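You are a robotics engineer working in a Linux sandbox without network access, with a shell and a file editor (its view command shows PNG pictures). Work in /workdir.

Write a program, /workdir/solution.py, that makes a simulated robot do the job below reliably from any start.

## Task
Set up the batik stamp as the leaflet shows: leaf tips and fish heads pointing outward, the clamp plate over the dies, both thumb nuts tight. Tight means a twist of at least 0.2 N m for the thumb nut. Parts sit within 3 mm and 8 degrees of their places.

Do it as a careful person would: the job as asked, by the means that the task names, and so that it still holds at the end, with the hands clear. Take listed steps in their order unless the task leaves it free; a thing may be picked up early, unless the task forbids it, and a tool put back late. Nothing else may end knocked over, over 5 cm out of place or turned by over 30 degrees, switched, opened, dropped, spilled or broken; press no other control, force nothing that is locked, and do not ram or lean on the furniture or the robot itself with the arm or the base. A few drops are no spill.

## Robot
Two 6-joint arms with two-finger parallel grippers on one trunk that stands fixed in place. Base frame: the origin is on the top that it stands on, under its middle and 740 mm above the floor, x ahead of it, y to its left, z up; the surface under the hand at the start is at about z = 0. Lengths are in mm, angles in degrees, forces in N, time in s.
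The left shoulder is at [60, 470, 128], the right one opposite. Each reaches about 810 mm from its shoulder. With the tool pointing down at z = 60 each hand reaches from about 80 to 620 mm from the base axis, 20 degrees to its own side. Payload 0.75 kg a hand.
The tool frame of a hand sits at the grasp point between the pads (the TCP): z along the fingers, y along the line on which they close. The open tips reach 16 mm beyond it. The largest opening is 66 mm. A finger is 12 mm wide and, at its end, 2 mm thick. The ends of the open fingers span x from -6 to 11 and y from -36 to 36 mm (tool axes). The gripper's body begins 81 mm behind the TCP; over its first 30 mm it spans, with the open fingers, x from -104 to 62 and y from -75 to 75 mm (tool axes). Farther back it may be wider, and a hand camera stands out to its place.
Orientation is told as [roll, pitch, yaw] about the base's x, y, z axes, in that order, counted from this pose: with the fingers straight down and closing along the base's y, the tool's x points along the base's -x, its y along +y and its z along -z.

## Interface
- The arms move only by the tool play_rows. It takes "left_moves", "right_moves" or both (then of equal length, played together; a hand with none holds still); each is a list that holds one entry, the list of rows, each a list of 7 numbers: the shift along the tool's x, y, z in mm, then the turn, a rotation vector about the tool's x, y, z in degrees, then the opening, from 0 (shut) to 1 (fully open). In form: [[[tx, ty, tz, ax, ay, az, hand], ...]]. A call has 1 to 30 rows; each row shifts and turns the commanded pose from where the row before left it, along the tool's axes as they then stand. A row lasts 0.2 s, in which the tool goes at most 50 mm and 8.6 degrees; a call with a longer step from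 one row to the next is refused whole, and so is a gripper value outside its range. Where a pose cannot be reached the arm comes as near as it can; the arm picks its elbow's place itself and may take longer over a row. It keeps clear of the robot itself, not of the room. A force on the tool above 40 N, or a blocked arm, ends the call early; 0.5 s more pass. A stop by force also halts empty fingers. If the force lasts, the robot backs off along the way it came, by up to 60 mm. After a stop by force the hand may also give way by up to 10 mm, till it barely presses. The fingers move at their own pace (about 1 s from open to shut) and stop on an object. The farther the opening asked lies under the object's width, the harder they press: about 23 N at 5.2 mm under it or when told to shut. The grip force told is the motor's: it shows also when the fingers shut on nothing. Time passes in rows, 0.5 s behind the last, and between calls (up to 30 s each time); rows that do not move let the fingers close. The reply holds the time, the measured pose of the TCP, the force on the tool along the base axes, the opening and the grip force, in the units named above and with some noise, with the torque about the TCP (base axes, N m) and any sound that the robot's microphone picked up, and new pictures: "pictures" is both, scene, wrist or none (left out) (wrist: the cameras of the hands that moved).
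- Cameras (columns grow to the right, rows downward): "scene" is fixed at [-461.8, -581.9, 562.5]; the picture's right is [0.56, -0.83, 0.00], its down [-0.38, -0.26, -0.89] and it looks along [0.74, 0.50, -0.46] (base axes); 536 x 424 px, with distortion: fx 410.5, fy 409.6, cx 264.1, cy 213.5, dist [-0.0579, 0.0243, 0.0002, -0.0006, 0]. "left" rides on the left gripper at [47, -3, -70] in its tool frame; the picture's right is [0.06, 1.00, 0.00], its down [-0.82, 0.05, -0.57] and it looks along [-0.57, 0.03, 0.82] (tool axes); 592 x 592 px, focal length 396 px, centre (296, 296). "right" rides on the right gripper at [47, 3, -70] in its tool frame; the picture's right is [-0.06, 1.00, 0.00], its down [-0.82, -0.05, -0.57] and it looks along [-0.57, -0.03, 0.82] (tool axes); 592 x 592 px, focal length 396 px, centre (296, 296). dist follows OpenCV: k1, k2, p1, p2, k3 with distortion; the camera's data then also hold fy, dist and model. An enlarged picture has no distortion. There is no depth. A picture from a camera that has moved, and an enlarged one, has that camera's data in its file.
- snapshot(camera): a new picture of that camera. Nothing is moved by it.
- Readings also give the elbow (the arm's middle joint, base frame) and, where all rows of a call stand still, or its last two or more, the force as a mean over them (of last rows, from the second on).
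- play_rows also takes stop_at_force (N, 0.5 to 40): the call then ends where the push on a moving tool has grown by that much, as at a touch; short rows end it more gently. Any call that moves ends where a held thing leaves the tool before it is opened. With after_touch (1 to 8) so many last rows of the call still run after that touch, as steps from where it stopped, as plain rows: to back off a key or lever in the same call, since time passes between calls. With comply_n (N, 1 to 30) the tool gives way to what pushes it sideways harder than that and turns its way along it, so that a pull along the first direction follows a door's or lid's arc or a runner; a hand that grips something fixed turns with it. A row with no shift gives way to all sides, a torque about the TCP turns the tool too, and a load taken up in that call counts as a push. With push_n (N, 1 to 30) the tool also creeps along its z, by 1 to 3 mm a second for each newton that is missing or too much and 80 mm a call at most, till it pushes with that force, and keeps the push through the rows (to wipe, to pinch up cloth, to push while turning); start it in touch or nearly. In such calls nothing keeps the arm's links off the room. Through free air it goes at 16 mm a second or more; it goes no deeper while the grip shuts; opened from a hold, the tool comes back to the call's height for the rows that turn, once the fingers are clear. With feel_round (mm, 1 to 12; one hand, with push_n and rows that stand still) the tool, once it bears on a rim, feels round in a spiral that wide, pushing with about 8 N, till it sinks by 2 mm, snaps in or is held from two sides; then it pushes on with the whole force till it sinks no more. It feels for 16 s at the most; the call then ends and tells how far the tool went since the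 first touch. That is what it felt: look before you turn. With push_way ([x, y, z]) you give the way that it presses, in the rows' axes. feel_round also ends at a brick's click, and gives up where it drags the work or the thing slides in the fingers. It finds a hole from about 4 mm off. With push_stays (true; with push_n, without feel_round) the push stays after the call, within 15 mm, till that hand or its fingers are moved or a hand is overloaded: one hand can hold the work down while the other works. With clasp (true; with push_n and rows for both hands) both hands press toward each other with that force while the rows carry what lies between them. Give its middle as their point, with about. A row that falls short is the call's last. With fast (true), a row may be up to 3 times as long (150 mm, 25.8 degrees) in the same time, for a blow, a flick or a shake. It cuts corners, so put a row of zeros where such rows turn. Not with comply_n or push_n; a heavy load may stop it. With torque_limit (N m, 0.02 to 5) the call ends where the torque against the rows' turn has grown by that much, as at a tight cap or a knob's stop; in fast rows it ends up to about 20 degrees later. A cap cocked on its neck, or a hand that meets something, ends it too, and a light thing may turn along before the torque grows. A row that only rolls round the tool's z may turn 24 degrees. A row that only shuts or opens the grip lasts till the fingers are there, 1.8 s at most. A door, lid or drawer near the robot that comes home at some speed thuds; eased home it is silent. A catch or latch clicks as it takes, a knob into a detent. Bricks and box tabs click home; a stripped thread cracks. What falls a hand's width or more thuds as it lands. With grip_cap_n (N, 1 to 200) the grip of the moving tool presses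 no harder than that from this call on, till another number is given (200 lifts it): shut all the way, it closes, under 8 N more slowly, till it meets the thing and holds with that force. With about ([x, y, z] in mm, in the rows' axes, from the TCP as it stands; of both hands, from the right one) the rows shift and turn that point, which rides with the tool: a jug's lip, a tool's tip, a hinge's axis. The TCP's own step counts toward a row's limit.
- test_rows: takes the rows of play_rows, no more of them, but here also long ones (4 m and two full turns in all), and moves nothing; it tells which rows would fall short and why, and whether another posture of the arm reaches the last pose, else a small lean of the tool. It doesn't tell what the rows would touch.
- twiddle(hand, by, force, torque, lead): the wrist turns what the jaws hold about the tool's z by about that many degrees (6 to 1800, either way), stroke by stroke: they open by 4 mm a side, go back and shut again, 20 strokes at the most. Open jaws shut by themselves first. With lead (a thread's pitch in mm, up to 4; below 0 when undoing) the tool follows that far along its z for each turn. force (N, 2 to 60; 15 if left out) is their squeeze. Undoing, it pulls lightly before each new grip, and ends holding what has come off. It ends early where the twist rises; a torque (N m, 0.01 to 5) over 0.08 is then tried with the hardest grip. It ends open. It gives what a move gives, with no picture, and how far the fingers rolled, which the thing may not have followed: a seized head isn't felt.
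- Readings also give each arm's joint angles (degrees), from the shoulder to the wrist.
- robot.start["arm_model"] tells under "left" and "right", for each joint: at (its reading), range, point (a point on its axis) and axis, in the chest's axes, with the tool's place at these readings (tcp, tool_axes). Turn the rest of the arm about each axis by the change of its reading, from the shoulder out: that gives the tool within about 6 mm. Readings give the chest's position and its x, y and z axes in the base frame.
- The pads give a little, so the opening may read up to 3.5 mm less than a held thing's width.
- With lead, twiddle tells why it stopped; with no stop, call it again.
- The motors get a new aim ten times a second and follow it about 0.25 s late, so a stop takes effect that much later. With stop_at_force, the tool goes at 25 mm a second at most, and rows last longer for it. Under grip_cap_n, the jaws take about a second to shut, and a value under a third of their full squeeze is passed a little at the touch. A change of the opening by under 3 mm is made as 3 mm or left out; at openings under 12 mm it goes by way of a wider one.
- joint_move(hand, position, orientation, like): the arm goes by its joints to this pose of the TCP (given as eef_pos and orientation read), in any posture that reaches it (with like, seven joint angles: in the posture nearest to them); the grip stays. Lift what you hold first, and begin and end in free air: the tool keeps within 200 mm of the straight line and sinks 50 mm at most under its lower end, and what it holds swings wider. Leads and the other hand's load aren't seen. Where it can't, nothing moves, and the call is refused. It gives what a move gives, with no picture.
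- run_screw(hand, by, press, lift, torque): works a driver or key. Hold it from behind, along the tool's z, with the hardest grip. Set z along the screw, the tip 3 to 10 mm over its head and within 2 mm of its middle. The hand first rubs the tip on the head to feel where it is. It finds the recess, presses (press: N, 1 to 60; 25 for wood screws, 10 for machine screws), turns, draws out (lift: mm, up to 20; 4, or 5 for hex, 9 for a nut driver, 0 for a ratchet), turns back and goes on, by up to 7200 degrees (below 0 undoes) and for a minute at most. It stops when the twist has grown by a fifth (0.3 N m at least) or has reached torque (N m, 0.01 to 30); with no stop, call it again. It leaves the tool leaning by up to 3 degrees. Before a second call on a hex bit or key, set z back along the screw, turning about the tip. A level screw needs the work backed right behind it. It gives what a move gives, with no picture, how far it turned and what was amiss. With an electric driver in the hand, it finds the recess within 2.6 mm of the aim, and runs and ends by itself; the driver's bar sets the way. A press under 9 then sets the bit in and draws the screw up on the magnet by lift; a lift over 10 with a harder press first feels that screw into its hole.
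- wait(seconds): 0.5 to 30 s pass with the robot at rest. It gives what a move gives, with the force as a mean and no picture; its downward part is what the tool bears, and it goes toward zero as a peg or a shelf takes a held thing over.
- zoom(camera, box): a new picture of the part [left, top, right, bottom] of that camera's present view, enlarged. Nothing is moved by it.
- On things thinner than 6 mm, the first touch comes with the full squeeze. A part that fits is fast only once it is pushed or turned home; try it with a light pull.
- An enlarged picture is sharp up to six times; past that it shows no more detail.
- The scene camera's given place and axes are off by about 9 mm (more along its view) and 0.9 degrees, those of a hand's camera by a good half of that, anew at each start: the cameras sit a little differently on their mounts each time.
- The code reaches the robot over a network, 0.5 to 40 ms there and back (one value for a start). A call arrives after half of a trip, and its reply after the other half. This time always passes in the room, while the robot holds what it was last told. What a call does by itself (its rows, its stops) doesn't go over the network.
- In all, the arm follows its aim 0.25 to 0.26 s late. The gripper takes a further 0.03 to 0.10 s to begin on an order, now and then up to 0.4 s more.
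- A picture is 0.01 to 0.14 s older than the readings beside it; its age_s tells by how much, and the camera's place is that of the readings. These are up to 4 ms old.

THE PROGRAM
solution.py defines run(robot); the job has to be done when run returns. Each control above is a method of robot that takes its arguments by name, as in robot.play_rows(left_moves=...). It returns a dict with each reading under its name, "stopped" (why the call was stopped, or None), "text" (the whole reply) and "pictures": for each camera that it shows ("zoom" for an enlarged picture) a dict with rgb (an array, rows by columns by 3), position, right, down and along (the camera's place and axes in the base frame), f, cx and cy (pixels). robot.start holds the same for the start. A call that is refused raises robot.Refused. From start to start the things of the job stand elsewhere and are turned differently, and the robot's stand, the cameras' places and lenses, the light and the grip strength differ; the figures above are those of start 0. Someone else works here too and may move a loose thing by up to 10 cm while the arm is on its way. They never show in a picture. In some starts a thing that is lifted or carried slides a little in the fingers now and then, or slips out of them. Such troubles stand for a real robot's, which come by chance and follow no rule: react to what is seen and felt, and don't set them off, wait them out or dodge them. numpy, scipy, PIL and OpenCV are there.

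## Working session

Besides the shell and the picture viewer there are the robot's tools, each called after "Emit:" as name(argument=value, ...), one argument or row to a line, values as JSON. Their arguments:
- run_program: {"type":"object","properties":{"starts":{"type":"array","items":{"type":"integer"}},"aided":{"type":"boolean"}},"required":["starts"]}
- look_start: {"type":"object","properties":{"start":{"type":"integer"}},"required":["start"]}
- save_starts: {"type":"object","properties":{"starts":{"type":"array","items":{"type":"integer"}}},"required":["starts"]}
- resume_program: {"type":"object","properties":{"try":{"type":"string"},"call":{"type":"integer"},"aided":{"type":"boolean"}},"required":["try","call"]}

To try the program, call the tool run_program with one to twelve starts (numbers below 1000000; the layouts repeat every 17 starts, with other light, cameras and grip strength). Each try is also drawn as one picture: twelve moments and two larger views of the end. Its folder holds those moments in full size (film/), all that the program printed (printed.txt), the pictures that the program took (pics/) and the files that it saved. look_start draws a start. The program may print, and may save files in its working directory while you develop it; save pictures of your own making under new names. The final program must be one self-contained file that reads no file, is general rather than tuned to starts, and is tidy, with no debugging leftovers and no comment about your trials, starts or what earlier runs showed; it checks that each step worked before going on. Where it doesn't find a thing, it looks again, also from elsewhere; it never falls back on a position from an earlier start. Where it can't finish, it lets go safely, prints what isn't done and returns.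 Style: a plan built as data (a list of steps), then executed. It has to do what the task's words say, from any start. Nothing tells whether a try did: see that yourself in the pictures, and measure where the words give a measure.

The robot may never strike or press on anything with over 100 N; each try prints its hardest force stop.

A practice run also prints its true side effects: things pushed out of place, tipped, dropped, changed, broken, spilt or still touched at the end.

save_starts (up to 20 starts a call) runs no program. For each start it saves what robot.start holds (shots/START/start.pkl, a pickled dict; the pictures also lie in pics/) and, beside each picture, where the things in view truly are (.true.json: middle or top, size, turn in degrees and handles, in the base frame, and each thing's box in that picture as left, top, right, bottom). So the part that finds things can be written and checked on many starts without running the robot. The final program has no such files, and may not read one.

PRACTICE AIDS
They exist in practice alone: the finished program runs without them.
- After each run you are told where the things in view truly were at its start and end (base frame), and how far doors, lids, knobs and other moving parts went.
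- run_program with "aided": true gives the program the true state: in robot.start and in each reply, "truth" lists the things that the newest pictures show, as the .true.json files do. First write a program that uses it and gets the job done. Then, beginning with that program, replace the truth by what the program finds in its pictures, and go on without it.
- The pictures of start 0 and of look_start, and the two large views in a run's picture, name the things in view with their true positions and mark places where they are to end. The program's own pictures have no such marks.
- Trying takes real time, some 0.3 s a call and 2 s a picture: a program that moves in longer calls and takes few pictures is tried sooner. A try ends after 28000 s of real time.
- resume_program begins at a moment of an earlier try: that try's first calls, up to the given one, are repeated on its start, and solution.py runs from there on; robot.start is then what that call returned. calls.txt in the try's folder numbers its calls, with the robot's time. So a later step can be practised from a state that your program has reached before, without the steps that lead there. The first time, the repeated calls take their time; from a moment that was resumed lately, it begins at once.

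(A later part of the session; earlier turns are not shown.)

```bash
cd /workdir && cat src/p2_vision.py src/p3_find.py
```

```text
# ---------------------------------------------------------------- shapes of the parts

DISC_TOP, PEG_TOP, PLATE_SEAT, STUD_TOP = 66.0, 77.0, 70.0, 85.0
DIE_HEIGHT, PLATE_THICKNESS, NUT_HEIGHT, REST_HEIGHT = 27.0, 5.0, 14.0, 12.0
PEG_ANGLES = {"flower": [0], "leaf": [0, 120, 240], "fish": [60, 180, 300]}
PEGS = {kind: [turn("z", angle) @ shift(52.0 * (kind != "flower"), 0, DISC_TOP) for angle in angles]
        for kind, angles in PEG_ANGLES.items()}
STUDS = [shift(0, y, PLATE_SEAT + PLATE_THICKNESS) for y in (-100, 100)]

# Weights on the logarithms of red, green and blue; each is high on the inner side of an edge.
# Shiny metal may be lighter or darker: any change of colour counts there.
BRIGHT, WARM, ORANGE, YELLOW, SHINY = np.array([[1 / 3] * 3, [1, 0, -1], [1, -1, 0], [0, 1, -1], [0] * 3])
BODY_TINTS = {"flower": [1, -0.5, -0.5], "leaf": [-0.5, 1, -0.5], "fish": [-0.5, -0.5, 1],
              "star": [0.5, 0.5, -1]}


# Logarithms of red and of blue over green, less those of the table.
HUES = {"table": (0, 0), "grey": (0.22, 0.03), "stain": (0.5, 0.03), "plate": (0.36, -0.2),
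        "block": (0.67, -0.37), "flower": (1.1, 0), "leaf": (-0.45, -0.5), "fish": (-0.2, 0.5),
        "yellow": (0.43, -0.9)}


class Rim:
    """A closed outline, swept upward through a profile of (inset, height) pairs."""

    def __init__(self, corners, profile, tint, spacing=2.0, side=0):
        corners = np.asarray(corners, float)
        runs = np.roll(corners, -1, 0) - corners
        along = np.r_[0, np.cumsum(norm(runs, axis=1))]
        count = int(along[-1] / spacing)
        marks = (np.arange(count) + 0.5) * along[-1] / count
        index = np.searchsorted(along, marks) - 1
        ways = runs[index] / norm(runs[index], axis=1, keepdims=True)
        self.corners = corners
        self.points = corners[index] + ways * (marks - along[index])[:, None]
        self.normals = ways[:, ::-1] * [1, -1]
        self.profile, self.tint, self.side = np.array(profile, float), np.array(tint), side

    def seen_from(self, eye):
        """Points of the silhouette, with outward normals and tints; side 1 is the near side."""
        ahead = ((eye[:2] - self.points) * self.normals).sum(1)
        insets, heights = self.profile.T
        level = np.argmin((ahead[:, None] + insets) / np.maximum(eye[2] - heights, 1), 1)
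        points = np.c_[self.points - self.normals * insets[level, None], heights[level]]
        rows = np.c_[points, self.normals, np.zeros(len(points)), np.tile(self.tint, (len(points), 1))]
        return rows[ahead * self.side >= 0]


def oval(a, b=None, middle=(0, 0), count=72):
    return heading(np.arange(count) * 360 / count) * [a, b or a] + middle


def rectangle(x, y):
    return np.array([[x, y], [-x, y], [-x, -y], [x, -y]], float)


def moved(pose, corners):
    return corners @ pose[:2, :2].T + pose[:2, 3]


def disc_with_ears():
    half = np.vstack([79 * heading(np.linspace(-78.3, 78.3, 48)),
                      [10, 110] + 6 * heading(np.linspace(0, 90, 6)),
                      [-10, 110] + 6 * heading(np.linspace(90, 180, 6))])
    return np.vstack([half, -half])


def mirrored(line):
    return np.vstack([line, (np.array(line) * [1, -1])[::-1]])


def closed(corners):
    return np.vstack([corners, corners[:1]])


# Middle lines of the copper strips; tips and heads point along x.
MOTIFS = {
    "flower": [closed(moved(turn("z", a), oval(5.3, 4, (9, 0), 24))) for a in range(0, 360, 90)]
    + [closed(oval(0.65, middle=12 * heading(a), count=8)) for a in range(45, 360, 90)]
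    + [closed(oval(1.45, count=12))],
    "leaf": [mirrored([[14.5, 0], [8.8, 4.1], [4.2, 7.2], [1.5, 8.2], [-1, 8.5], [-3, 8.1],
                       [-5, 7], [-6.5, 5.5], [-8.5, 0]]), np.array([[-14.5, 0], [8, 0]]),
             mirrored([[-1, 5], [-6, 0]]), mirrored([[2.6, 3.6], [-1.2, 0]])],
    "fish": [closed(oval(10.1, 6.7, (4, 0), 24)), mirrored([[-6, 0], [-13, 6.5], [-11, 0]]),
             mirrored([[6, 5.8], [4, 0]]), mirrored([[0, 5], [-2, 0]])],
}


def motif_picture(kind):
    """The copper of a die, at 20 pixels to the mm about the pixel (400, 400)."""
    picture = np.zeros((801, 801), np.uint8)
    cv2.polylines(picture, [np.int32(np.round(line * 20 + 400)) for line in MOTIFS[kind]], False, 1, 30)
    return picture


def die_shape(kind):
    body = Rim(oval(20), [(0, 0), (0, 4.1), (3, 21.5), (4.5, 24.1)], BODY_TINTS[kind], 1.745)
    return [body, Rim(oval(15.5), [(0, 24.1)], BRIGHT - 0.5 * body.tint, 1.352, side=1)]


def motif_shape(kind):
    outlines = cv2.findContours(motif_picture(kind), cv2.RETR_EXTERNAL, cv2.CHAIN_APPROX_NONE)[0]
    return [Rim((outline[::-18, 0] - 400) / 20, [(0, 24.1), (0, DIE_HEIGHT)], WARM, 1.2)
            for outline in outlines]


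def block_shape():
    rims = [Rim(disc_with_ears(), [(0, 48), (0, DISC_TOP)], ORANGE, 3.0),
            Rim(disc_with_ears(), [(0, DISC_TOP)], BRIGHT, 3.0, side=1),
            Rim(rectangle(83, 120), [(0, 0), (0, 48)], WARM, 8.0)]
    for peg in sum(PEGS.values(), []):
        corners = moved(peg, rectangle(6, 6))
        rims.append(Rim(corners, [(0, DISC_TOP), (0, 74.8), (1.5, PEG_TOP)], YELLOW, 3.0))
    for stud in STUDS:
        rims.append(Rim(moved(stud, oval(8)), [(0, DISC_TOP), (0, PLATE_SEAT)], -ORANGE, 2.8))
    return rims


def plate_shape(side):
    """side -1 takes only the near halves of the holes, which still show with dies in them."""
    top = [(0, PLATE_THICKNESS)]
    rims = [Rim(disc_with_ears(), [(0, 0), *top], WARM, 3.0, side)]
    rims += [Rim(moved(peg, oval(18))[::-1], top, BRIGHT, 3.0, side) for peg in sum(PEGS.values(), [])]
    rims += [Rim(moved(stud, oval(3.5))[::-1], top, BRIGHT, 1.2, side) for stud in STUDS]
    return rims + [Rim(disc_with_ears(), top, BRIGHT, 3.0, side=1)]


def nut_shape():
    outline = oval(13, count=12)
    return [Rim(outline, [(5, 0), (0, 3), (0, NUT_HEIGHT)], YELLOW, 1.68),
            Rim(outline, [(0, NUT_HEIGHT)], SHINY, 1.68, side=1),
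            Rim(oval(3.3)[::-1], [(0, NUT_HEIGHT)], SHINY, 0.86)]


SHAPES = {"block": block_shape(), "plate": plate_shape(0), "nut": nut_shape(),
          **{kind: die_shape(kind) for kind in BODY_TINTS}}
SEATED_PLATE = plate_shape(-1)
MOTIF_SHAPES = {kind: motif_shape(kind) for kind in MOTIFS}

# Cross sections at both ends of a finger: z, least and greatest x, thickness.
FINGER = np.array([(16, -2.5, 7.5, 2), (-55, -15, 26, 24)])


# ---------------------------------------------------------------- seeing

def camera_pose(picture):
    pose = shift(*picture["position"])
    axes = np.transpose([picture["right"], picture["down"], picture["along"]])
    pose[:3, :3] = Rotation.from_matrix(axes).as_matrix()
    return pose


def sample(image, pixels):
    """The image at an array of (column, row) pairs with two leading axes."""
    return cv2.remap(image, np.float32(pixels), None, cv2.INTER_LINEAR, borderMode=cv2.BORDER_CONSTANT)


@dataclass
class Match:
    """A shape laid over a picture: its pose, how well that is known, how much of it was found."""
    pose: np.ndarray
    information: np.ndarray
    found: int
    share: float


class View:
    """The newest picture from a hand's camera."""

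    def __init__(self, arm):
        picture = arm.reply["pictures"][arm.side]
        self.arm, self.opening = arm, arm.opening
        self.q = arm.unchain(camera_pose(picture) @ inv(arm.lens))
        self.rgb = np.float32(picture["rgb"])
        self.logs = np.log(cv2.GaussianBlur(self.rgb, (0, 0), 0.8) + 6)
        self.focal = picture["f"]
        self.middle = np.array([picture["cx"], picture["cy"]]) - 0.5
        self.clear = np.zeros(self.rgb.shape[:2], np.uint8)
        self.clear[4:-4, 4:-4] = 255
        for sign in (1, -1):
            corners = [(x, sign * (self.opening / 2 + out), z) for z, *span, thickness in FINGER
                       for x in span for out in (0, thickness)]
            self.hide(apply(arm.pose(), corners), 8)

    def camera(self):
        return self.arm.pose(self.q) @ self.arm.mount()

    def project(self, points):
        """Pixels of points that are given in the camera's frame."""
        return points[..., :2] / np.maximum(points[..., 2:], 1) * self.focal + self.middle

    def pixels(self, points):
        return self.project(apply(inv(self.camera()), points))

    def scale(self, point):
        """Pixels to the mm at a point."""
        return self.focal / max(apply(inv(self.camera()), [point])[0, 2], 20)

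    def on_plane(self, pixel, height):
        camera = self.camera()
        ray = camera[:3, :3] @ np.r_[(pixel - self.middle) / self.focal, 1]
        return camera[:3, 3] + ray * (height - camera[2, 3]) / min(ray[2], -1e-3)

    def hide(self, points, margin=2):
        """Leaves out of account the part of the picture that these points span."""
        hull = cv2.convexHull(np.int32(self.pixels(points)))
        cv2.fillConvexPoly(self.clear, hull, 0)
        cv2.polylines(self.clear, [hull], True, 0, 2 * margin)

    def shows(self, pixels):
        return sample(self.clear, pixels) == 255

    def hues(self):
        return self.logs[..., ::2] - self.logs[..., 1:2]

    @cached_property
    def colours(self):
        """For each pixel, the number of the nearest entry of HUES."""
        hues = self.hues() - self.arm.table_hue
        return np.argmin([((hues - np.float32(hue)) ** 2).sum(-1) for hue in HUES.values()], 0)

    def mask(self, colour):
        return (self.colours == list(HUES).index(colour)) & (self.clear > 0)

    def votes(self, colour, points):
        """1 where the points show this colour, -1 where they show another, 0 where hidden."""
        ballot = np.float32(self.clear > 0) * (2 * np.float32(self.mask(colour)) - 1)
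        return sample(ballot, self.pixels(points))

    def edges(self, pixels, normals, tints, reach):
        """How far along each normal the tint falls off, and whether it does so at all."""
        offsets = np.arange(-reach - 3, reach + 4)
        lines = pixels[:, None] + normals[:, None] * offsets[:, None]
        across = normals[:, None, ::-1] * [1, -1]
        colours = sum(sample(self.rgb, lines + k * across) for k in (-1, 0, 1)) / 3
        windows = np.lib.stride_tricks.sliding_window_view(np.log(colours + 6), 7, 1)
        change, clear = windows @ np.array([1, 1, 1, 0, -1, -1, -1]) / 3, self.shows(lines)
        falls = np.where(tints.any(1)[:, None], np.einsum("nmc,nc->nm", change, tints),
                         0.6 * norm(change, axis=2)) * (clear[:, :-6] & clear[:, 6:])
        best = np.argmax(falls * (1 - 0.5 * (offsets[3:-3] / (reach + 1)) ** 2), 1)
        each = np.arange(len(best))
        window = colours[each[:, None], best[:, None] + np.arange(7)]
        outside = window[:, -2:].mean(1)
        contrast = window[:, :2].mean(1) - outside
        covered = np.einsum("nmc,nc->n", window[:, 1:-1] - outside[:, None], contrast)
        covered = covered / ((contrast ** 2).sum(1) + 1e-6) - 2.5
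        return best - reach + covered, (falls[each, best] > 0.12) & (np.abs(covered) < 2)

    def fit(self, shape, guess, doubt, reaches):
        """Moves the shape from the guess onto the picture's edges.

        doubt is how far the guess may be off, in mm and degrees along the shape's axes; reaches
        are the widths of the search in pixels, round by round."""
        to_camera, prior = inv(self.camera()), np.diag(1 / np.square(doubt))
        pose, information = guess, np.zeros((6, 6))
        for reach in reaches:
            place = to_camera @ pose
            rows = np.vstack([rim.seen_from(inv(place)[:3, 3]) for rim in shape if reach < 8 or rim.tint.any()])
            rows = rows[self.shows(self.project(apply(place, rows[:, :3]))[None])[0]]
            if len(rows) < 12:
                return Match(pose, information, 0, 0.0)
            points, tangents = rows[:, :3], np.cross(rows[:, 3:6], [0, 0, 1])
            pixels = self.project(apply(place, points))
            normals = (self.project(apply(place, points + 0.1 * tangents)) - pixels)[:, ::-1] * [1, -1]
            normals /= norm(normals, axis=1, keepdims=True) + 1e-9
            offsets, found = self.edges(pixels, normals, rows[:, 6:], reach)
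            targets = (pixels * normals).sum(1) + offsets
            for scale in np.maximum(0.6, np.array([0.6, 0.3, 0.15]) * reach):
                place = to_camera @ pose
                seen = apply(place, points)
                misses = targets - (self.project(seen) * normals).sum(1)
                slopes = np.c_[normals, -(normals * seen[:, :2]).sum(1) / seen[:, 2]]
                slopes = slopes * self.focal / seen[:, 2:] @ place[:3, :3]
                slopes = np.c_[slopes, np.radians(np.cross(points, slopes))]
                weights = found / (1 + (misses / scale) ** 2) / scale ** 2
                information = slopes.T @ (slopes * weights[:, None])
                pull = slopes.T @ (weights * misses) - prior @ to_step(inv(guess) @ pose)
                pose = pose @ to_pose(np.linalg.solve(information + prior, pull))
        good = found & (np.abs(misses) < 1.2)
        return Match(pose, information, int(good.sum()), good.mean())


# ---------------------------------------------------------------- finding things

MAP_STEP, MAP_CORNER = 5.0, np.array([-300.0, -800.0])
SIZES = {"nut": (13, NUT_HEIGHT), "plate": (79, PLATE_THICKNESS),
         **{kind: (20, DIE_HEIGHT) for kind in BODY_TINTS}}
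SYMMETRY = {"nut": 30, "plate": 180, "flower": 90, "leaf": 360, "fish": 360, "star": 72}


@dataclass(eq=False)
class Part:
    kind: str
    pose: np.ndarray

    def corners(self):
        """Points that span the part, in its own frame."""
        outline = SHAPES[self.kind][0].points[::5]
        return np.vstack([np.c_[outline, np.full(len(outline), z)] for z in (0, SIZES[self.kind][1])])

    def gap(self, pose):
        return norm(self.pose[:2, 3] - pose[:2, 3])


def aligned(kind, pose, model):
    """Of the poses in which the part looks the same, the one nearest to the model."""
    spin = yaw_of(inv(model) @ pose)
    return pose @ turn("z", wrap(spin, SYMMETRY[kind]) - spin)


def map_points(height):
    """The points of a level grid over the table, as rows of equal y."""
    x, y = np.meshgrid(np.arange(240), np.arange(320))
    return np.dstack([MAP_CORNER[0] + MAP_STEP * x, MAP_CORNER[1] + MAP_STEP * y, height + 0 * x])


def table_hue(views):
    """The hue that most of the ground near the robot has in these views."""
    x, y = grid(np.arange(100, 450, 10), np.arange(-450, 450, 10))
    hues = []
    for view in views:
        pixels = view.pixels(np.c_[x, y, 0 * x][None])
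        hues.append(sample(view.hues(), pixels)[view.shows(pixels)])
    hues = np.vstack(hues)
    cells, counts = np.unique(np.round(hues / 0.04), axis=0, return_counts=True)
    return np.median(hues[norm(hues - 0.04 * cells[np.argmax(counts)], axis=1) < 0.07], 0)


def find_outline(view, kind, base):
    """Looks all over the view for the block or the plate, with its underside at the height base."""
    rims = SHAPES[kind][:8 if kind == "plate" else 1]
    votes = view.votes(kind, map_points(base + rims[0].profile[-1, 1]))
    half, best, guess = 28, -np.inf, None
    for yaw in range(-90, 90, 6):
        outlines = [np.int32(16 * (moved(turn("z", yaw), rim.corners) / MAP_STEP + half)) for rim in rims]
        stencil = np.zeros((2 * half + 1,) * 2, np.float32)
        cv2.polylines(stencil, outlines[:1], True, -1, 7, shift=4)
        cv2.fillPoly(stencil, outlines[:1], 1, shift=4)
        cv2.fillPoly(stencil, outlines[1:], 0, shift=4)
        _, score, _, corner = cv2.minMaxLoc(cv2.matchTemplate(votes, stencil, cv2.TM_CCORR))
        if score > best:
            best, guess = score, upright(*(MAP_CORNER + MAP_STEP * (np.array(corner) + half)), base, yaw)
    match = view.fit(SHAPES[kind], guess, [15] * 3 + [4] * 3, [25, 12, 6, 3, 2])
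    return match if match.found > 120 and match.share > 0.55 else None


def blobs(view, colour):
    """Middle and radius, in pixels, of each patch of a colour."""
    mask = cv2.morphologyEx(np.uint8(view.mask(colour)), cv2.MORPH_CLOSE, np.ones((3, 3)))
    outlines = cv2.findContours(mask, cv2.RETR_EXTERNAL, cv2.CHAIN_APPROX_SIMPLE)[0]
    return [cv2.minEnclosingCircle(outline) for outline in outlines if cv2.contourArea(outline) > 40]


def turn_to_motif(view, kind, pose):
    """The die's pose, turned so that its copper strips lie over those in the picture."""
    x, y = grid(*[np.arange(-14.5, 15, 0.5)] * 2)
    x, y = x[np.hypot(x, y) < 14.8], y[np.hypot(x, y) < 14.8]
    stencil = np.float32(motif_picture(kind)[np.int32(400 + 20 * y), np.int32(400 + 20 * x)])
    copper = np.minimum(view.logs @ np.float32(ORANGE), view.logs @ np.float32(YELLOW))
    poses = pose @ turn("z", np.arange(-SYMMETRY[kind] / 2, SYMMETRY[kind] / 2, 2))
    seen = sample(copper, view.pixels(apply(poses, np.c_[x, y, 0 * x + DIE_HEIGHT - 0.5])))
    return poses[np.argmax(seen @ (stencil - stencil.mean()) / (seen.std(1) + 1e-6))]


def fit_round(view, kind, guess, doubt):
    """The pose of a die or a nut that lies near the guess, or None.

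    doubt is how far the guess may be off: sideways, in height and in lean."""
    aside, up, lean = doubt
    shape, scale = SHAPES[kind], view.scale(guess[:3, 3])
    reaches = np.int32(np.ceil(np.r_[np.array([1, 0.55, 0.28]) * max(aside, up) * scale, 2, 2]))
    match = view.fit(shape, guess, [aside, aside, up / 4, lean / 4, lean / 4, 0.01], reaches)
    doubt = [aside, aside, up, lean, lean, 5]
    if kind == "nut":
        match = max((view.fit(shape, match.pose @ turn("z", yaw), doubt, reaches[2:])
                     for yaw in (-10, 0, 10)), key=lambda match: np.trace(match.information))
    elif kind in MOTIFS and match.found > 20:
        pose = turn_to_motif(view, kind, match.pose)
        match = view.fit(shape + MOTIF_SHAPES[kind], pose, doubt, reaches[1:])
    return aligned(kind, match.pose, guess) if match.found > 42 and match.share > 0.45 else None


def fit_plate(view, guess):
    """The pose of the plate, which may have swung from the guess about its nearer ear, or None."""
    ear = min(shift(y=np.array([-98, 98])), key=lambda ear: norm((guess @ ear - view.camera())[:3, 3]))
    shape = SEATED_PLATE if abs(guess[2, 3] - PLATE_SEAT - 5) < 12 else SHAPES["plate"]
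    matches = []
    for swing in (0, 4, -4, 8, -8, 13, -13, 19, -19, 26, -26):
        matches.append(view.fit(shape, guess @ ear @ turn("x", swing) @ inv(ear), [4] * 6, [25, 12, 6, 3, 2]))
        if matches[-1].share > 0.75:
            break
    best = max(matches, key=lambda match: match.share * (match.found > 45))
    note("plate fit", len(matches), best.found, best.share)
    return best.pose if best.found > 45 and best.share > 0.48 else None


def fit_part(view, kind, guess):
    return fit_plate(view, guess) if kind == "plate" else fit_round(view, kind, guess, (4, 4, 4))


def find_round(view, floor, ground):
    """The dies and nuts that stand at the height floor, with the colour ground around them."""
    parts = []
    for kind in [*BODY_TINTS, "nut"]:
        radius, height = SIZES[kind]
        for pixel, size in blobs(view, kind if kind in HUES else "yellow"):
            point = view.on_plane(np.array(pixel), floor + height / 3)
            if view.scale(point) < 0.8 or not 0.7 < size / view.scale(point) / radius < 1.45:
                continue
            pose = fit_round(view, kind, upright(*point[:2], floor), (7, 0.3, 0.3))
            if pose is None or any(part.gap(pose) < 20 for part in parts):
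                continue
            around = view.votes(ground, apply(pose, np.c_[oval(radius + 14), np.zeros(72)])[None])
            if (around > 0).sum() > 0.4 * (around != 0).sum():
                parts.append(Part(kind, pose))
    return parts


def calibrate(arms, sightings, block):
    """Fits the arms' errors, and gives the block's pose, so that all sightings of it agree.

    A sighting is a view, the block's pose in that camera, and how well that is known."""
    noise = np.diag([0.1] * 3 + [0.04] * 3) ** 2
    groups = []
    for arm in arms:
        views, poses, information = zip(*[each for each in sightings if each[0].arm is arm])
        weights = np.linalg.cholesky(inv(4 * inv(np.array(information) + 1e-6 * np.eye(6)) + noise))
        groups.append((arm, np.array([view.q for view in views]), inv(np.array(poses)), weights))

    def misses(values):
        rows = [values[3:]]
        for (arm, postures, seen, weights), errors in zip(groups, np.split(values[3:], len(arms))):
            arm.errors = errors * ERROR_SIZE
            expected = inv(arm.pose(postures) @ arm.mount()) @ upright(*values[:2], 0, values[2])
            rows.append((to_step(seen @ expected)[:, None] @ weights).ravel())
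        return np.concatenate(rows)

    first = np.r_[block[:2, 3], yaw_of(block), np.zeros(len(arms) * len(ERROR_SIZE))]
    values = least_squares(misses, least_squares(misses, first).x, loss="soft_l1", f_scale=2).x
    misses(values)
    return upright(*values[:2], 0, values[2])
```

```bash
cd /workdir && cat src/p4_bench.py; cat dev/tr.py dev/tt.py; ls dev; cat src/t_head.py src/t_exp.py
```

```text
# ---------------------------------------------------------------- keeping clear

# The hand behind its fingers, as spheres in the tool's frame: x, y, z, radius.
HAND_BODY = np.array([(0, y, -95, 24) for y in (-54, -18, 18, 54)]
                     + [(42, 0, -90, 25), (-35, 0, -122, 36), (-78, 0, -122, 36), (0, 0, -150, 42)])
# The robot refuses aims that bring these spheres round its hand near its own body.
GUARDS = np.array([(x, sign * y, z, radius) for sign in (1, -1) for x, y, z, radius in (
    (14, 52, -34, 17), (-1, 38, -44, 35), (61, 6, -119, 16), (-93, 6, -136, 33), (1, 32, 4, 17),
    (0, 43, -83, 43))])
ROUTE_ROOM, LEAFLET_LEAN, LEAFLET_HEIGHT = 25.0, 0.25, 270.0


def hand_spheres(opening):
    spheres = [(x, sign * (opening + thickness) / 2, z, thickness / 2)
               for z, least, most, thickness in FINGER[0] + np.outer([0, .1, .22, .38, .6, .85],
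                                                                     FINGER[1] - FINGER[0])
               for x in (least + thickness / 2, most - thickness / 2) for sign in (1, -1)]
    return np.vstack([spheres, HAND_BODY])


def prism(pose, top, radius=0.0, half_x=0.0, half_y=0.0):
    """An upright obstacle: a rectangle grown by a radius, from the table up to top."""
    return [*pose[:2, 3], yaw_of(pose), half_x, half_y, radius, pose[2, 3] + top]


def distance_to(prisms, points):
    """From each point to the nearest of the prisms; below zero inside."""
    x, y, yaw, half_x, half_y, radius, top = np.float32(prisms).T
    cosine, sine = np.float32(heading(yaw)).T
    points = np.float32(points)
    dx, dy, above = points[..., :1] - x, points[..., 1:2] - y, points[..., 2:] - top
    beside = np.hypot(np.maximum(np.abs(dx * cosine + dy * sine) - half_x, 0),
                      np.maximum(np.abs(dy * cosine - dx * sine) - half_y, 0)) - radius
    outside = np.hypot(np.maximum(beside, 0), np.maximum(above, 0))
    return (outside + np.minimum(np.maximum(beside, above), 0)).min(-1)


def within_limits(q):
    return ((q > JOINT_LOW) & (q < JOINT_HIGH)).all(-1)


def through(postures):
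    """A finely divided path through these postures."""
    legs = [np.linspace(a, b, 2 + int(np.abs((b - a) * [1, 1, 1, 0.5, 0.5, 0.3]).max() / 1.5))[1:]
            for a, b in zip(postures, postures[1:]) if np.abs(b - a).max() > 0.01]
    return np.vstack([postures[0], *legs, postures[-1]])


class Bench:
    """What is known to stand on the table, and the ways between it."""

    def __init__(self, arms):
        self.block, self.rest = None, None
        self.loose, self.fitted = [], []
        self.open_ground = np.full(map_points(0).shape[:2], 1000, np.float32)
        self.fixtures = [prism(shift(), 45, 52), prism(shift(), 112, 35)]
        self.fixtures += [prism(shift(-x), top, 24, 14) for x, top in ((15, 190), (40, 260), (65, 340))]
        self.fixtures += [prism(shift(*arm.shoulder[:2]), top, radius)
                          for arm in arms for top, radius in ((22, 106), (82, 77), (170, 52))]
        self.body = np.array([(*arm.shoulder[:2] + [x, 0], 50, radius)
                              for arm in arms for x, radius in ((16, 100), (-14, 107))]
                             + [(0, 0, z, 52) for z in (10, 40)]
                             + [(-7, 0, z, 22) for z in range(60, 140, 15)]
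                             + [(-46, 0, z, 18) for z in range(190, 330, 20)])

    def map_ground(self, views):
        """Takes every large stretch ahead that no view shows as bare table for a tall obstacle."""
        points = map_points(0)
        unseen = np.all([view.votes("table", points) < 0.5 for view in views], 0)
        unseen &= (points[..., 0] > 250) & (distance_to(self.prisms(), points) > 25)
        disc = cv2.getStructuringElement(cv2.MORPH_ELLIPSE, (9, 9))
        tall = cv2.morphologyEx(np.uint8(unseen), cv2.MORPH_OPEN, disc)
        self.open_ground = MAP_STEP * (cv2.distanceTransform(1 - tall, cv2.DIST_L2, 5)
                                       - cv2.distanceTransform(tall, cv2.DIST_L2, 5))

    def notice(self, view):
        """Brings the list of loose parts up to date with a view."""
        self.loose = [part for part in self.loose if part.kind == "plate" or view.votes(
            "table", apply(part.pose, np.c_[oval(9, count=8), np.full(8, 8)])[None]).mean() < 0.8]
        seen = [part for part in find_round(view, 0, "table")
                if distance_to(self.prisms(parts=[]), part.pose[:3, 3]) > 4]
        self.loose = [old for old in self.loose if all(old.gap(new.pose) > 24 for new in seen)] + seen
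        return seen

    def prisms(self, parts=None, block=True):
        prisms = list(self.fixtures)
        if block and self.block is not None:
            prisms += [prism(self.block, 48, 0, 83, 120), prism(self.block, 12, 0, 14, 146),
                       prism(self.block, DISC_TOP, 79), prism(self.block, DISC_TOP, 0, 16, 116)]
            prisms += [prism(self.block @ peg, PEG_TOP - DISC_TOP, 8) for peg in sum(PEGS.values(), [])]
            prisms += [prism(self.block @ stud, STUD_TOP - stud[2, 3], 4) for stud in STUDS]
        for part in self.loose + self.fitted if parts is None else parts:
            radius, height = SIZES[part.kind]
            prisms.append(prism(part.pose, height, radius - 2 * (part.kind in BODY_TINTS)))
            if part.kind == "plate":
                prisms.append(prism(part.pose, height, 0, 16, 116))
        if self.rest is not None:
            prisms.append(prism(self.rest, REST_HEIGHT, 0, 55, 65))
        return prisms

    def room(self, arm, postures, spheres, prisms):
        """For each posture, the least gap between the arm and what stands on the table."""
        elbow, wrist, _ = arm.chain(postures)
        forearm = [(1 - share) * wrist[:, :3, 3] + share * elbow[:, :3, 3] for share in (0, 0.2, 0.4)]
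        points = np.concatenate([apply(arm.pose(postures), spheres[:, :3]), np.stack(forearm, 1)], 1)
        ground = sample(self.open_ground, (points[..., :2] - MAP_CORNER) / MAP_STEP)
        leaflet = np.maximum(ground + LEAFLET_LEAN * points[..., 2], points[..., 2] - LEAFLET_HEIGHT)
        gaps = np.minimum(distance_to(prisms, points), leaflet)
        guards = apply(arm.chain(postures - sag(postures))[-1], GUARDS[:, :3])
        to_body = norm(guards[:, :, None] - self.body[:, :3], axis=-1) - self.body[:, 3] - GUARDS[:, 3:]
        return np.minimum((gaps - np.r_[spheres[:, 3], 42, 42, 42]).min(1), to_body.min((1, 2)))

    def route(self, arm, goal):
        """The shortest of some simple ways to a posture that keeps clear of everything."""
        spheres = np.vstack([hand_spheres(arm.jaws), arm.load])
        prisms = self.prisms() + [prism(shift(), 0, 3000)]
        ends = np.array([arm.q, goal])
        places, end_room = arm.pose(ends)[:, :3, 3], self.room(arm, ends, spheres, prisms)

        def stops(q):
            raised = arm.solve(shift(z=np.array([40, 80, 130, 200])) @ arm.pose(q))
            leaning = q - np.outer([9, 18, 30], np.eye(6)[1])
            return [q, *(stop for stop in [*raised, *leaning] if within_limits(stop))]

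        ways = []
        for a, b in product(stops(arm.q), stops(goal)):
            for between in ([], [np.r_[b[0], a[1:5], b[5]]], [np.r_[a[0], b[1:5], a[5]]]):
                way = np.array([arm.q, a, *between, b, goal])
                ways.append((norm(np.diff(way, axis=0) * [1, 1, 1, 0.5, 1, 0.2], axis=1).sum(), way))
        best, best_path = -np.inf, None
        for _, way in sorted(ways, key=lambda each: each[0]):
            path = through(way)
            away = norm(arm.pose(path)[:, None, :3, 3] - places, axis=-1)
            needed = np.minimum(ROUTE_ROOM, (end_room - 3 + 0.25 * away).min(1))
            spare = (self.room(arm, path, spheres, prisms) - needed).min()
            if spare > best:
                best, best_path = spare, path
            if best >= 0:
                break
        if best < -12:
            raise Trouble(f"the {arm.side} arm finds no clear way")
        return best_path


# ---------------------------------------------------------------- choosing grips

WIDTHS = {"nut": 25.0, "plate": 32.0, **{kind: 34.0 for kind in MOTIFS}}
JAW_PLAY, APPROACH = 16.0, 45.0


def grips(kind, tilts):
    """Poses of the tool in the frame of a part that it holds, and the tilt of each."""
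    if kind == "plate":
        yaw, tilt = grid([0, 180], tilts)
        spot, pad = turn("z", yaw) @ upright(0, -98, 2.5, 90), shift(2.5, 0, 10.5)
    elif kind == "nut":
        yaw, tilt = grid(np.arange(15, 360, 30), tilts)
        spot, pad = upright(0, 0, 9, yaw) @ shift(0.2 * np.maximum(tilt, 0)), shift(0, 0, 11)
    else:
        yaw, tilt = grid(np.arange(0, 360, 15), tilts)
        spot, pad = upright(0, 0, 14, yaw), shift(2.5, 0, 10)
    return spot @ turn("y", 180 + tilt) @ inv(pad), tilt


def strain(arm, poses):
    """How awkward the arm is at these poses; infinite where it can't reach."""
    q = arm.solve(poses)
    spare = np.minimum(q - JOINT_LOW, JOINT_HIGH - q)
    total = (np.maximum(0, [15, 15, 30, 15, 15, 35] - spare) ** 2).sum(-1) / 100
    return np.where((spare > [3, 3, 3, 3, 3, 10]).all(-1), total, np.inf)


@dataclass
class Move:
    """One arm takes a part with a grip and brings it to a goal."""
    cost: float
    arm: Arm
    grip: np.ndarray
    goal: np.ndarray


def plan_move(bench, arms, part, goals, tilts):
    """The easiest way to take the part to one of the goals, or None."""
    options, tilt = grips(part.kind, tilts)
    others = [other for other in bench.loose + bench.fitted if other is not part]
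    at_pick = bench.prisms(others)
    at_goal = bench.prisms([other for other in others if other.kind != "plate"], block=False)

    def cost(arm, poses, over, opening, prisms):
        costs = strain(arm, poses) + strain(arm, over)
        able = np.isfinite(costs)
        if able.any():
            room = np.minimum(*[bench.room(arm, arm.solve(each[able]), hand_spheres(opening), prisms)
                                for each in (poses, over)])
            costs[able] += np.where(room > 1, np.maximum(0, 18 - room) ** 2 / 12, np.inf)
        return costs

    moves, width, picks = [], WIDTHS[part.kind], part.pose @ options
    for arm in arms:
        pick_costs = cost(arm, picks, picks @ shift(z=-APPROACH), width + JAW_PLAY, at_pick)
        for goal in goals if np.isfinite(pick_costs).any() else []:
            for turned in goal @ turn("z", np.arange(0, 360, SYMMETRY[part.kind])):
                costs = pick_costs + 0.25 * np.abs(tilt) + cost(
                    arm, turned @ options, shift(z=30) @ turned @ options, width + 4,
                    at_goal if goal[2, 3] > 30 else at_pick)
                moves.append(Move(costs.min(), arm, options[np.argmin(costs)], turned))
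    return min((move for move in moves if np.isfinite(move.cost)), key=lambda move: move.cost, default=None)
from h import *
def loadrun(path):
    path=path if path.startswith('/') else '/workdir/runs/'+path
    L=pickle.load(open(path+'/log.pkl','rb'));S=pickle.load(open(path+'/state.pkl','rb'))
    rb=Fake(L[0][2]);arms={s:Arm(rb,s) for s in('left','right')}
    for s,A in arms.items(): A.errors,A.table_hue=S['arms'][s]
    return L,arms,S
def view_at(L,arms,i):
    r=L[i][2];s=[s for s in arms if s in r['pictures']][0];arms[s].take_reading(r);return View(arms[s])
if __name__=='__main__':
    L,arms,S=loadrun(sys.argv[1]);a=int(sys.argv[2]);b=int(sys.argv[3]) if len(sys.argv)>3 else len(L)
    for i in range(a,min(b,len(L))):
        n,k,r=L[i]
        s=k.get('hand') or ('left' if 'left_moves' in k else 'right')
        if isinstance(r,str): print(i,r,np.array(k[s+'_moves'][0])[:3]);continue
        A=arms[s];A.take_reading(r)
        print(i,n[:5],s[0],len(k.get(s+'_moves',[[]])[0]),'t%.0f'%r['clock'],np.round(A.pose()[:3,3],1),np.round(A.q,1),'o',A.opening,'F',A.force,'P' if r.get('pictures') else '',r['stopped'] or '',r.get('sound',''))
def draw_edges(v,shape,pose,scale=2,reach=2,mask=True):
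    im=draw(v,[],scale,mask)
    place=inv(v.camera())@pose
    rows=np.vstack([r.seen_from(inv(place)[:3,3]) for r in shape])
    px=v.project(apply(place,rows[:,:3]));tg=np.cross(rows[:,3:6],[0,0,1])
    n=(v.project(apply(place,rows[:,:3]+.1*tg))-px)[:,::-1]*[1,-1];n/=norm(n,axis=1,keepdims=True)+1e-9
    off,ok=v.edges(px,n,rows[:,6:],reach)
    for p,o,k in zip(px,off,ok):
        if abs(p).max()<3000: cv2.circle(im,tuple(np.int32(np.round((p+.5)*scale-.5))),2,(0,255,0) if k and abs(o)<1.2 else (255,255,0) if k else (255,0,0),-1)
    return im
import sys,pickle
L=pickle.load(open('/workdir/runs/%s/log.pkl'%sys.argv[1],'rb'));name=sys.argv[2];a=int(sys.argv[3]);b=int(sys.argv[4]) if len(sys.argv)>4 else len(L)
old=None
for i in range(a,min(b,len(L))):
    r=L[i][2]
    if isinstance(r,str): continue
    now=[(*map(int,t['centre']),int(t['yaw']),t['tilt']) for t in r.get('truth',[]) if name in t['name']]
    if old is None: old=[]
    new=[t for t in now if t not in old]
    if new: print(i,new,end='; ')
    old=now+old[:8]
print()
an1.py
an2.py
an3.py
an4.py
an5.py
b1.py
b2.py
b3.py
b4.py
base0.py
base1.py
block1.pkl
c1.py
cal.pkl
d1.py
d2.py
die1.pkl
err1.pkl
f1.py
fitblock.py
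fitdie.py
h.py
j1.py
j2.py
kin0.py
n1.py
p1.py
p2.py
p3.py
pl.py
plot.py
sw.py
sw2.py
sw3.py
sw4.py
sw5.py
tr.py
tt.py
v1.py
vis0.py


import pickle
np.set_printoptions(precision=2, suppress=True, linewidth=200)
def note(*a): print(*a)
def revive(robot, run, side, jaws=0):
    S = pickle.load(open('/workdir/runs/%s/state.pkl' % run, 'rb'))
    L = pickle.load(open('/workdir/runs/%s/log.pkl' % run, 'rb'))
    class F: start = L[0][2]
    arm = Arm(F, side); arm.robot = robot
    arm.errors, arm.table_hue = S['arms'][side]
    arm.take_reading(robot.start); arm.aim = arm.q - sag(arm.q); arm.jaws = jaws
    return arm, S
def tell(arm, tag, name='nut'):
    r = arm.reply
    print(tag, 't%.0f' % r['clock'], arm.pose()[:3, 3].round(1), 'q6 %.1f' % arm.q[5], 'o', arm.opening, 'F', arm.force, 'Tz', r[arm.side + '_ft_torque'][2],
          [(*map(int, t['centre']), int(t['yaw']), t['tilt']) for t in r.get('truth', []) if name in t['name'] and t['centre'][2] > 50], r['stopped'] or '', r.get('sound', ''))
def run(robot):
    arm, S = revive(robot, '022_start22', 'left')
    def roll(to, step=22, **kw):
        n = int(np.ceil(abs(to - arm.aim[5]) / step))
        rows = [[0, 0, 0, 0, 0, float((to - arm.aim[5]) / n), arm.jaws / 66]] * n
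        r = arm.call('play_rows', left_moves=[rows], **kw)
        arm.aim[5] = arm.q[5] if r['stopped'] else to
        return r
    arm.play(np.linspace(arm.aim, arm.aim + [0, 0.6, 0, 0, 0, 0], 3)[1:]); tell(arm, 'press')
    for k in range(9):
        r = roll(150, 12, torque_limit=0.15); tell(arm, 'turn')
        if r['stopped']: break
        arm.set_jaws(36); roll(-150); tell(arm, ' open')
        arm.set_jaws(0)
    for k in range(5):
        r = roll(arm.aim[5] + 2, 2); tell(arm, 'more')
```

```bash
cd /workdir && for r in 026_start23 026_start27 026_start28 026_start30; do echo == $r; tail -22 runs/$r/notes.txt | cut -c1-200; done; cat dev/h.py
```

```text
== 026_start23
221 hold plate 31.00 [ 0.09 -0.25 -0.26 -0.32 -0.16 -0.07] [-95.02  -0.44  13.12]
224 hover 0.27
225 hold plate 31.00 [ 0.1   0.22  0.32 -0.1   0.05 -0.03] [-95.25  -0.54  12.8 ]
227 caught [ 0.6   2.17 15.07 -0.14  0.05  0.07] [ -4.9 -10.   19.3]
228 STOP play_rows stopped in row 1 (right hand): it sank and bears again, or is held from two sides; the commanded pose is now the measured one
229 Traceback (most recent call last):
  File "solution.py", line 1323, in run
    _run(Spy(robot, LOG[0][2]))
    ~~~~^^^^^^^^^^^^^^^^^^^^^^^
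  File "solution.py", line 1269, in run
    step(job, *arguments)
    ~~~~^^^^^^^^^^^^^^^^^
  File "solution.py", line 1204, in fit_plate
    self.insert(arm, goal, 15, 0.7, 3.5)
    ~~~~~~~~~~~^^^^^^^^^^^^^^^^^^^^^^^^^
  File "solution.py", line 1189, in insert
    self.check_hold(arm)
    ~~~~~~~~~~~~~~~^^^^^
  File "solution.py", line 1117, in check_hold
    raise Trouble(f"the {held.kind} is not seen in the fingers")
<run_path>.Trouble: the plate is not seen in the fingers

== 026_start27
326 hold nut 24.30 [ 0.08 -0.05  0.13  0.21 -0.1   0.08] [ 1.44  0.95 20.  ]
328 caught [-0.13  1.31  4.41  0.59 -0.14  0.07] [-1.8 -4.1  4.7]
330 hold nut 24.10 [ 0.4  -0.07  1.27  0.24  0.33  0.46] [ 1.07  0.79 18.73]
330 sunk [-0.24  0.62  0.29  0.08  0.23  0.39] [-2.9 -5.8 10.2]
331 stroke 148.98 0.13 [274.81   0.15  99.51] 24.10
335 stroke 149.15 0.18 [274.14   2.67  91.24] 24.10
339 stroke 149.13 0.19 [274.75   2.45  91.02] 24.10
341 STOP play_rows stopped in row 8 (right hand): the force on the tool passed its limit at 40 N (the readings are from after the stop); the commanded pose is now the measured one
342 Traceback (most recent call last):
  File "solution.py", line 1323, in run
    _run(Spy(robot, LOG[0][2]))
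    ~~~~^^^^^^^^^^^^^^^^^^^^^^^
  File "solution.py", line 1269, in run
    step(job, *arguments)
    ~~~~^^^^^^^^^^^^^^^^^
  File "solution.py", line 1211, in fit_nut
    self.screw_down(arm)
    ~~~~~~~~~~~~~~~^^^^^
  File "solution.py", line 1231, in screw_down
    raise Trouble("the nut has left the fingers")
<run_path>.Trouble: the nut has left the fingers

== 026_start28
246 STEP clamp plate
256 hold plate 31.10 [ 0.87  0.25  0.18 -0.24  0.12 -0.04] [-95.87  -0.11  12.67]
259 Traceback (most recent call last):
  File "solution.py", line 1323, in run
    _run(Spy(robot, LOG[0][2]))
    ~~~~^^^^^^^^^^^^^^^^^^^^^^^
  File "solution.py", line 1269, in run
    step(job, *arguments)
    ~~~~^^^^^^^^^^^^^^^^^
  File "solution.py", line 1204, in fit_plate
    self.insert(arm, goal, 15, 0.7, 3.5)
    ~~~~~~~~~~~^^^^^^^^^^^^^^^^^^^^^^^^^
  File "solution.py", line 1182, in insert
    self.carry(arm, goal, entry + 32)
    ~~~~~~~~~~^^^^^^^^^^^^^^^^^^^^^^^
  File "solution.py", line 1126, in carry
    self.check_hold(arm)
    ~~~~~~~~~~~~~~~^^^^^
  File "solution.py", line 1117, in check_hold
    raise Trouble(f"the {held.kind} is not seen in the fingers")
<run_path>.Trouble: the plate is not seen in the fingers

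== 026_start30
216 STEP clamp plate
224 hold plate 30.90 [ 0.39  0.4  -0.05  0.12  0.03  0.11] [-95.98   0.31  13.58]
226 hold plate 30.90 [-0.16  0.19 -0.14  0.09  0.09  0.2 ] [-96.16   0.47  13.72]
229 hover 0.28
230 hold plate 30.90 [ 0.15 -0.52  0.08 -0.39  0.22 -0.13] [-95.65   0.31  13.64]
233 Traceback (most recent call last):
  File "solution.py", line 1323, in run
    _run(Spy(robot, LOG[0][2]))
    ~~~~^^^^^^^^^^^^^^^^^^^^^^^
  File "solution.py", line 1269, in run
    step(job, *arguments)
    ~~~~^^^^^^^^^^^^^^^^^
  File "solution.py", line 1204, in fit_plate
    self.insert(arm, goal, 15, 0.7, 3.5)
    ~~~~~~~~~~~^^^^^^^^^^^^^^^^^^^^^^^^^
  File "solution.py", line 1189, in insert
    self.check_hold(arm)
    ~~~~~~~~~~~~~~~^^^^^
  File "solution.py", line 1117, in check_hold
    raise Trouble(f"the {held.kind} is not seen in the fingers")
<run_path>.Trouble: the plate is not seen in the fingers

import pickle,sys,time,os,numpy as np,cv2
from PIL import Image
_src=''.join(open('/workdir/src/'+f).read() for f in sorted(os.listdir('/workdir/src')) if f.startswith('p') and f.endswith('.py'))
open('/tmp/lib_all.py','w').write(_src)
sys.path.insert(0,'/tmp')
from lib_all import *
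import lib_all as LIB
np.set_printoptions(precision=2,suppress=True,linewidth=200)
class Fake:
    class Refused(Exception):pass
    def __init__(s,start): s.start=start
def load(path):
    L=pickle.load(open(path+'/log.pkl','rb'))
    rb=Fake(L[0][2]);arms={s:Arm(rb,s) for s in('left','right')}
    views=[]
    for i,(n,k,r) in enumerate(L):
        if i==0 or isinstance(r,str): continue
        for s in arms:
            if s in r.get('pictures',{}):
                arms[s].take_reading(r);v=View(arms[s]);v.tag=k.get('tag');v.truth=r.get('truth',[]);v.i=i;views.append(v)
    return L,arms,views
def truths(L):
    out=[]
    for n,k,r in L:
        if isinstance(r,str):continue
        for t in r.get('truth',[]):
            if not any(o['name']==t['name'] and o['centre']==t['centre'] for o in out): out.append(t)
    return out
def tpose(t):
    c=t['centre'];z=t['foot_top_z'][0]
    if t['name']=='stamp block': z=0
    return upright(c[0],c[1],z,t['yaw']+90)
def draw(v,items,scale=2,mask=False,base=None):
    im=np.uint8(v.rgb) if base is None else base
    if mask: im=im.copy();im[v.clear==0]=im[v.clear==0]//2+[60,0,60]
    im=cv2.resize(im,None,fx=scale,fy=scale,interpolation=cv2.INTER_CUBIC).copy()
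    for shape,pose,c in items:
        place=inv(v.camera())@pose
        rows=np.vstack([r.seen_from(inv(place)[:3,3]) for r in shape])
        for u,w in v.project(apply(place,rows[:,:3])):
            if abs(u)<5000 and abs(w)<5000: cv2.circle(im,(int(round((u+.5)*scale-.5)),int(round((w+.5)*scale-.5))),1,c,-1)
    return im
def crop(im,v,p,half,scale=2):
    u,w=((v.pixels(np.array([p]))[0]+.5)*scale).astype(int);h=half*scale
    im=cv2.copyMakeBorder(im,h,h,h,h,cv2.BORDER_CONSTANT)
    u=np.clip(u,0,592*scale);w=np.clip(w,0,592*scale)
    return im[w:w+2*h,u:u+2*h]
def tile(ims,cols,out):
    h=max(i.shape[0] for i in ims);w=max(i.shape[1] for i in ims);rows=(len(ims)+cols-1)//cols
    M=np.zeros((h*rows,w*cols,3),np.uint8)
    for k,i in enumerate(ims): M[(k//cols)*h:(k//cols)*h+i.shape[0],(k%cols)*w:(k%cols)*w+i.shape[1]]=i
    Image.fromarray(M).save(out)
STARTS=[21,22,23,25,28,30,32,33]
def loadcal(st):
    L,arms,views=load('/workdir/runs/013_start%d'%st)
    Bf,E=pickle.load(open('/workdir/dev/cal.pkl','rb'))[st]
    for s in arms: arms[s].errors=E[s]
    T=truths(L);B=tpose([t for t in T if t['name']=='stamp block'][0])
    K={'flower die':'flower','leaf die':'leaf','fish die':'fish','star die':'star','thumb nut':'nut','clamp plate':'plate','stamp block':'block'}
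    things=[(K[t['name']],Bf@inv(B)@tpose(t)) for t in T if t['name'] in K]
    return arms,views,Bf,things
```

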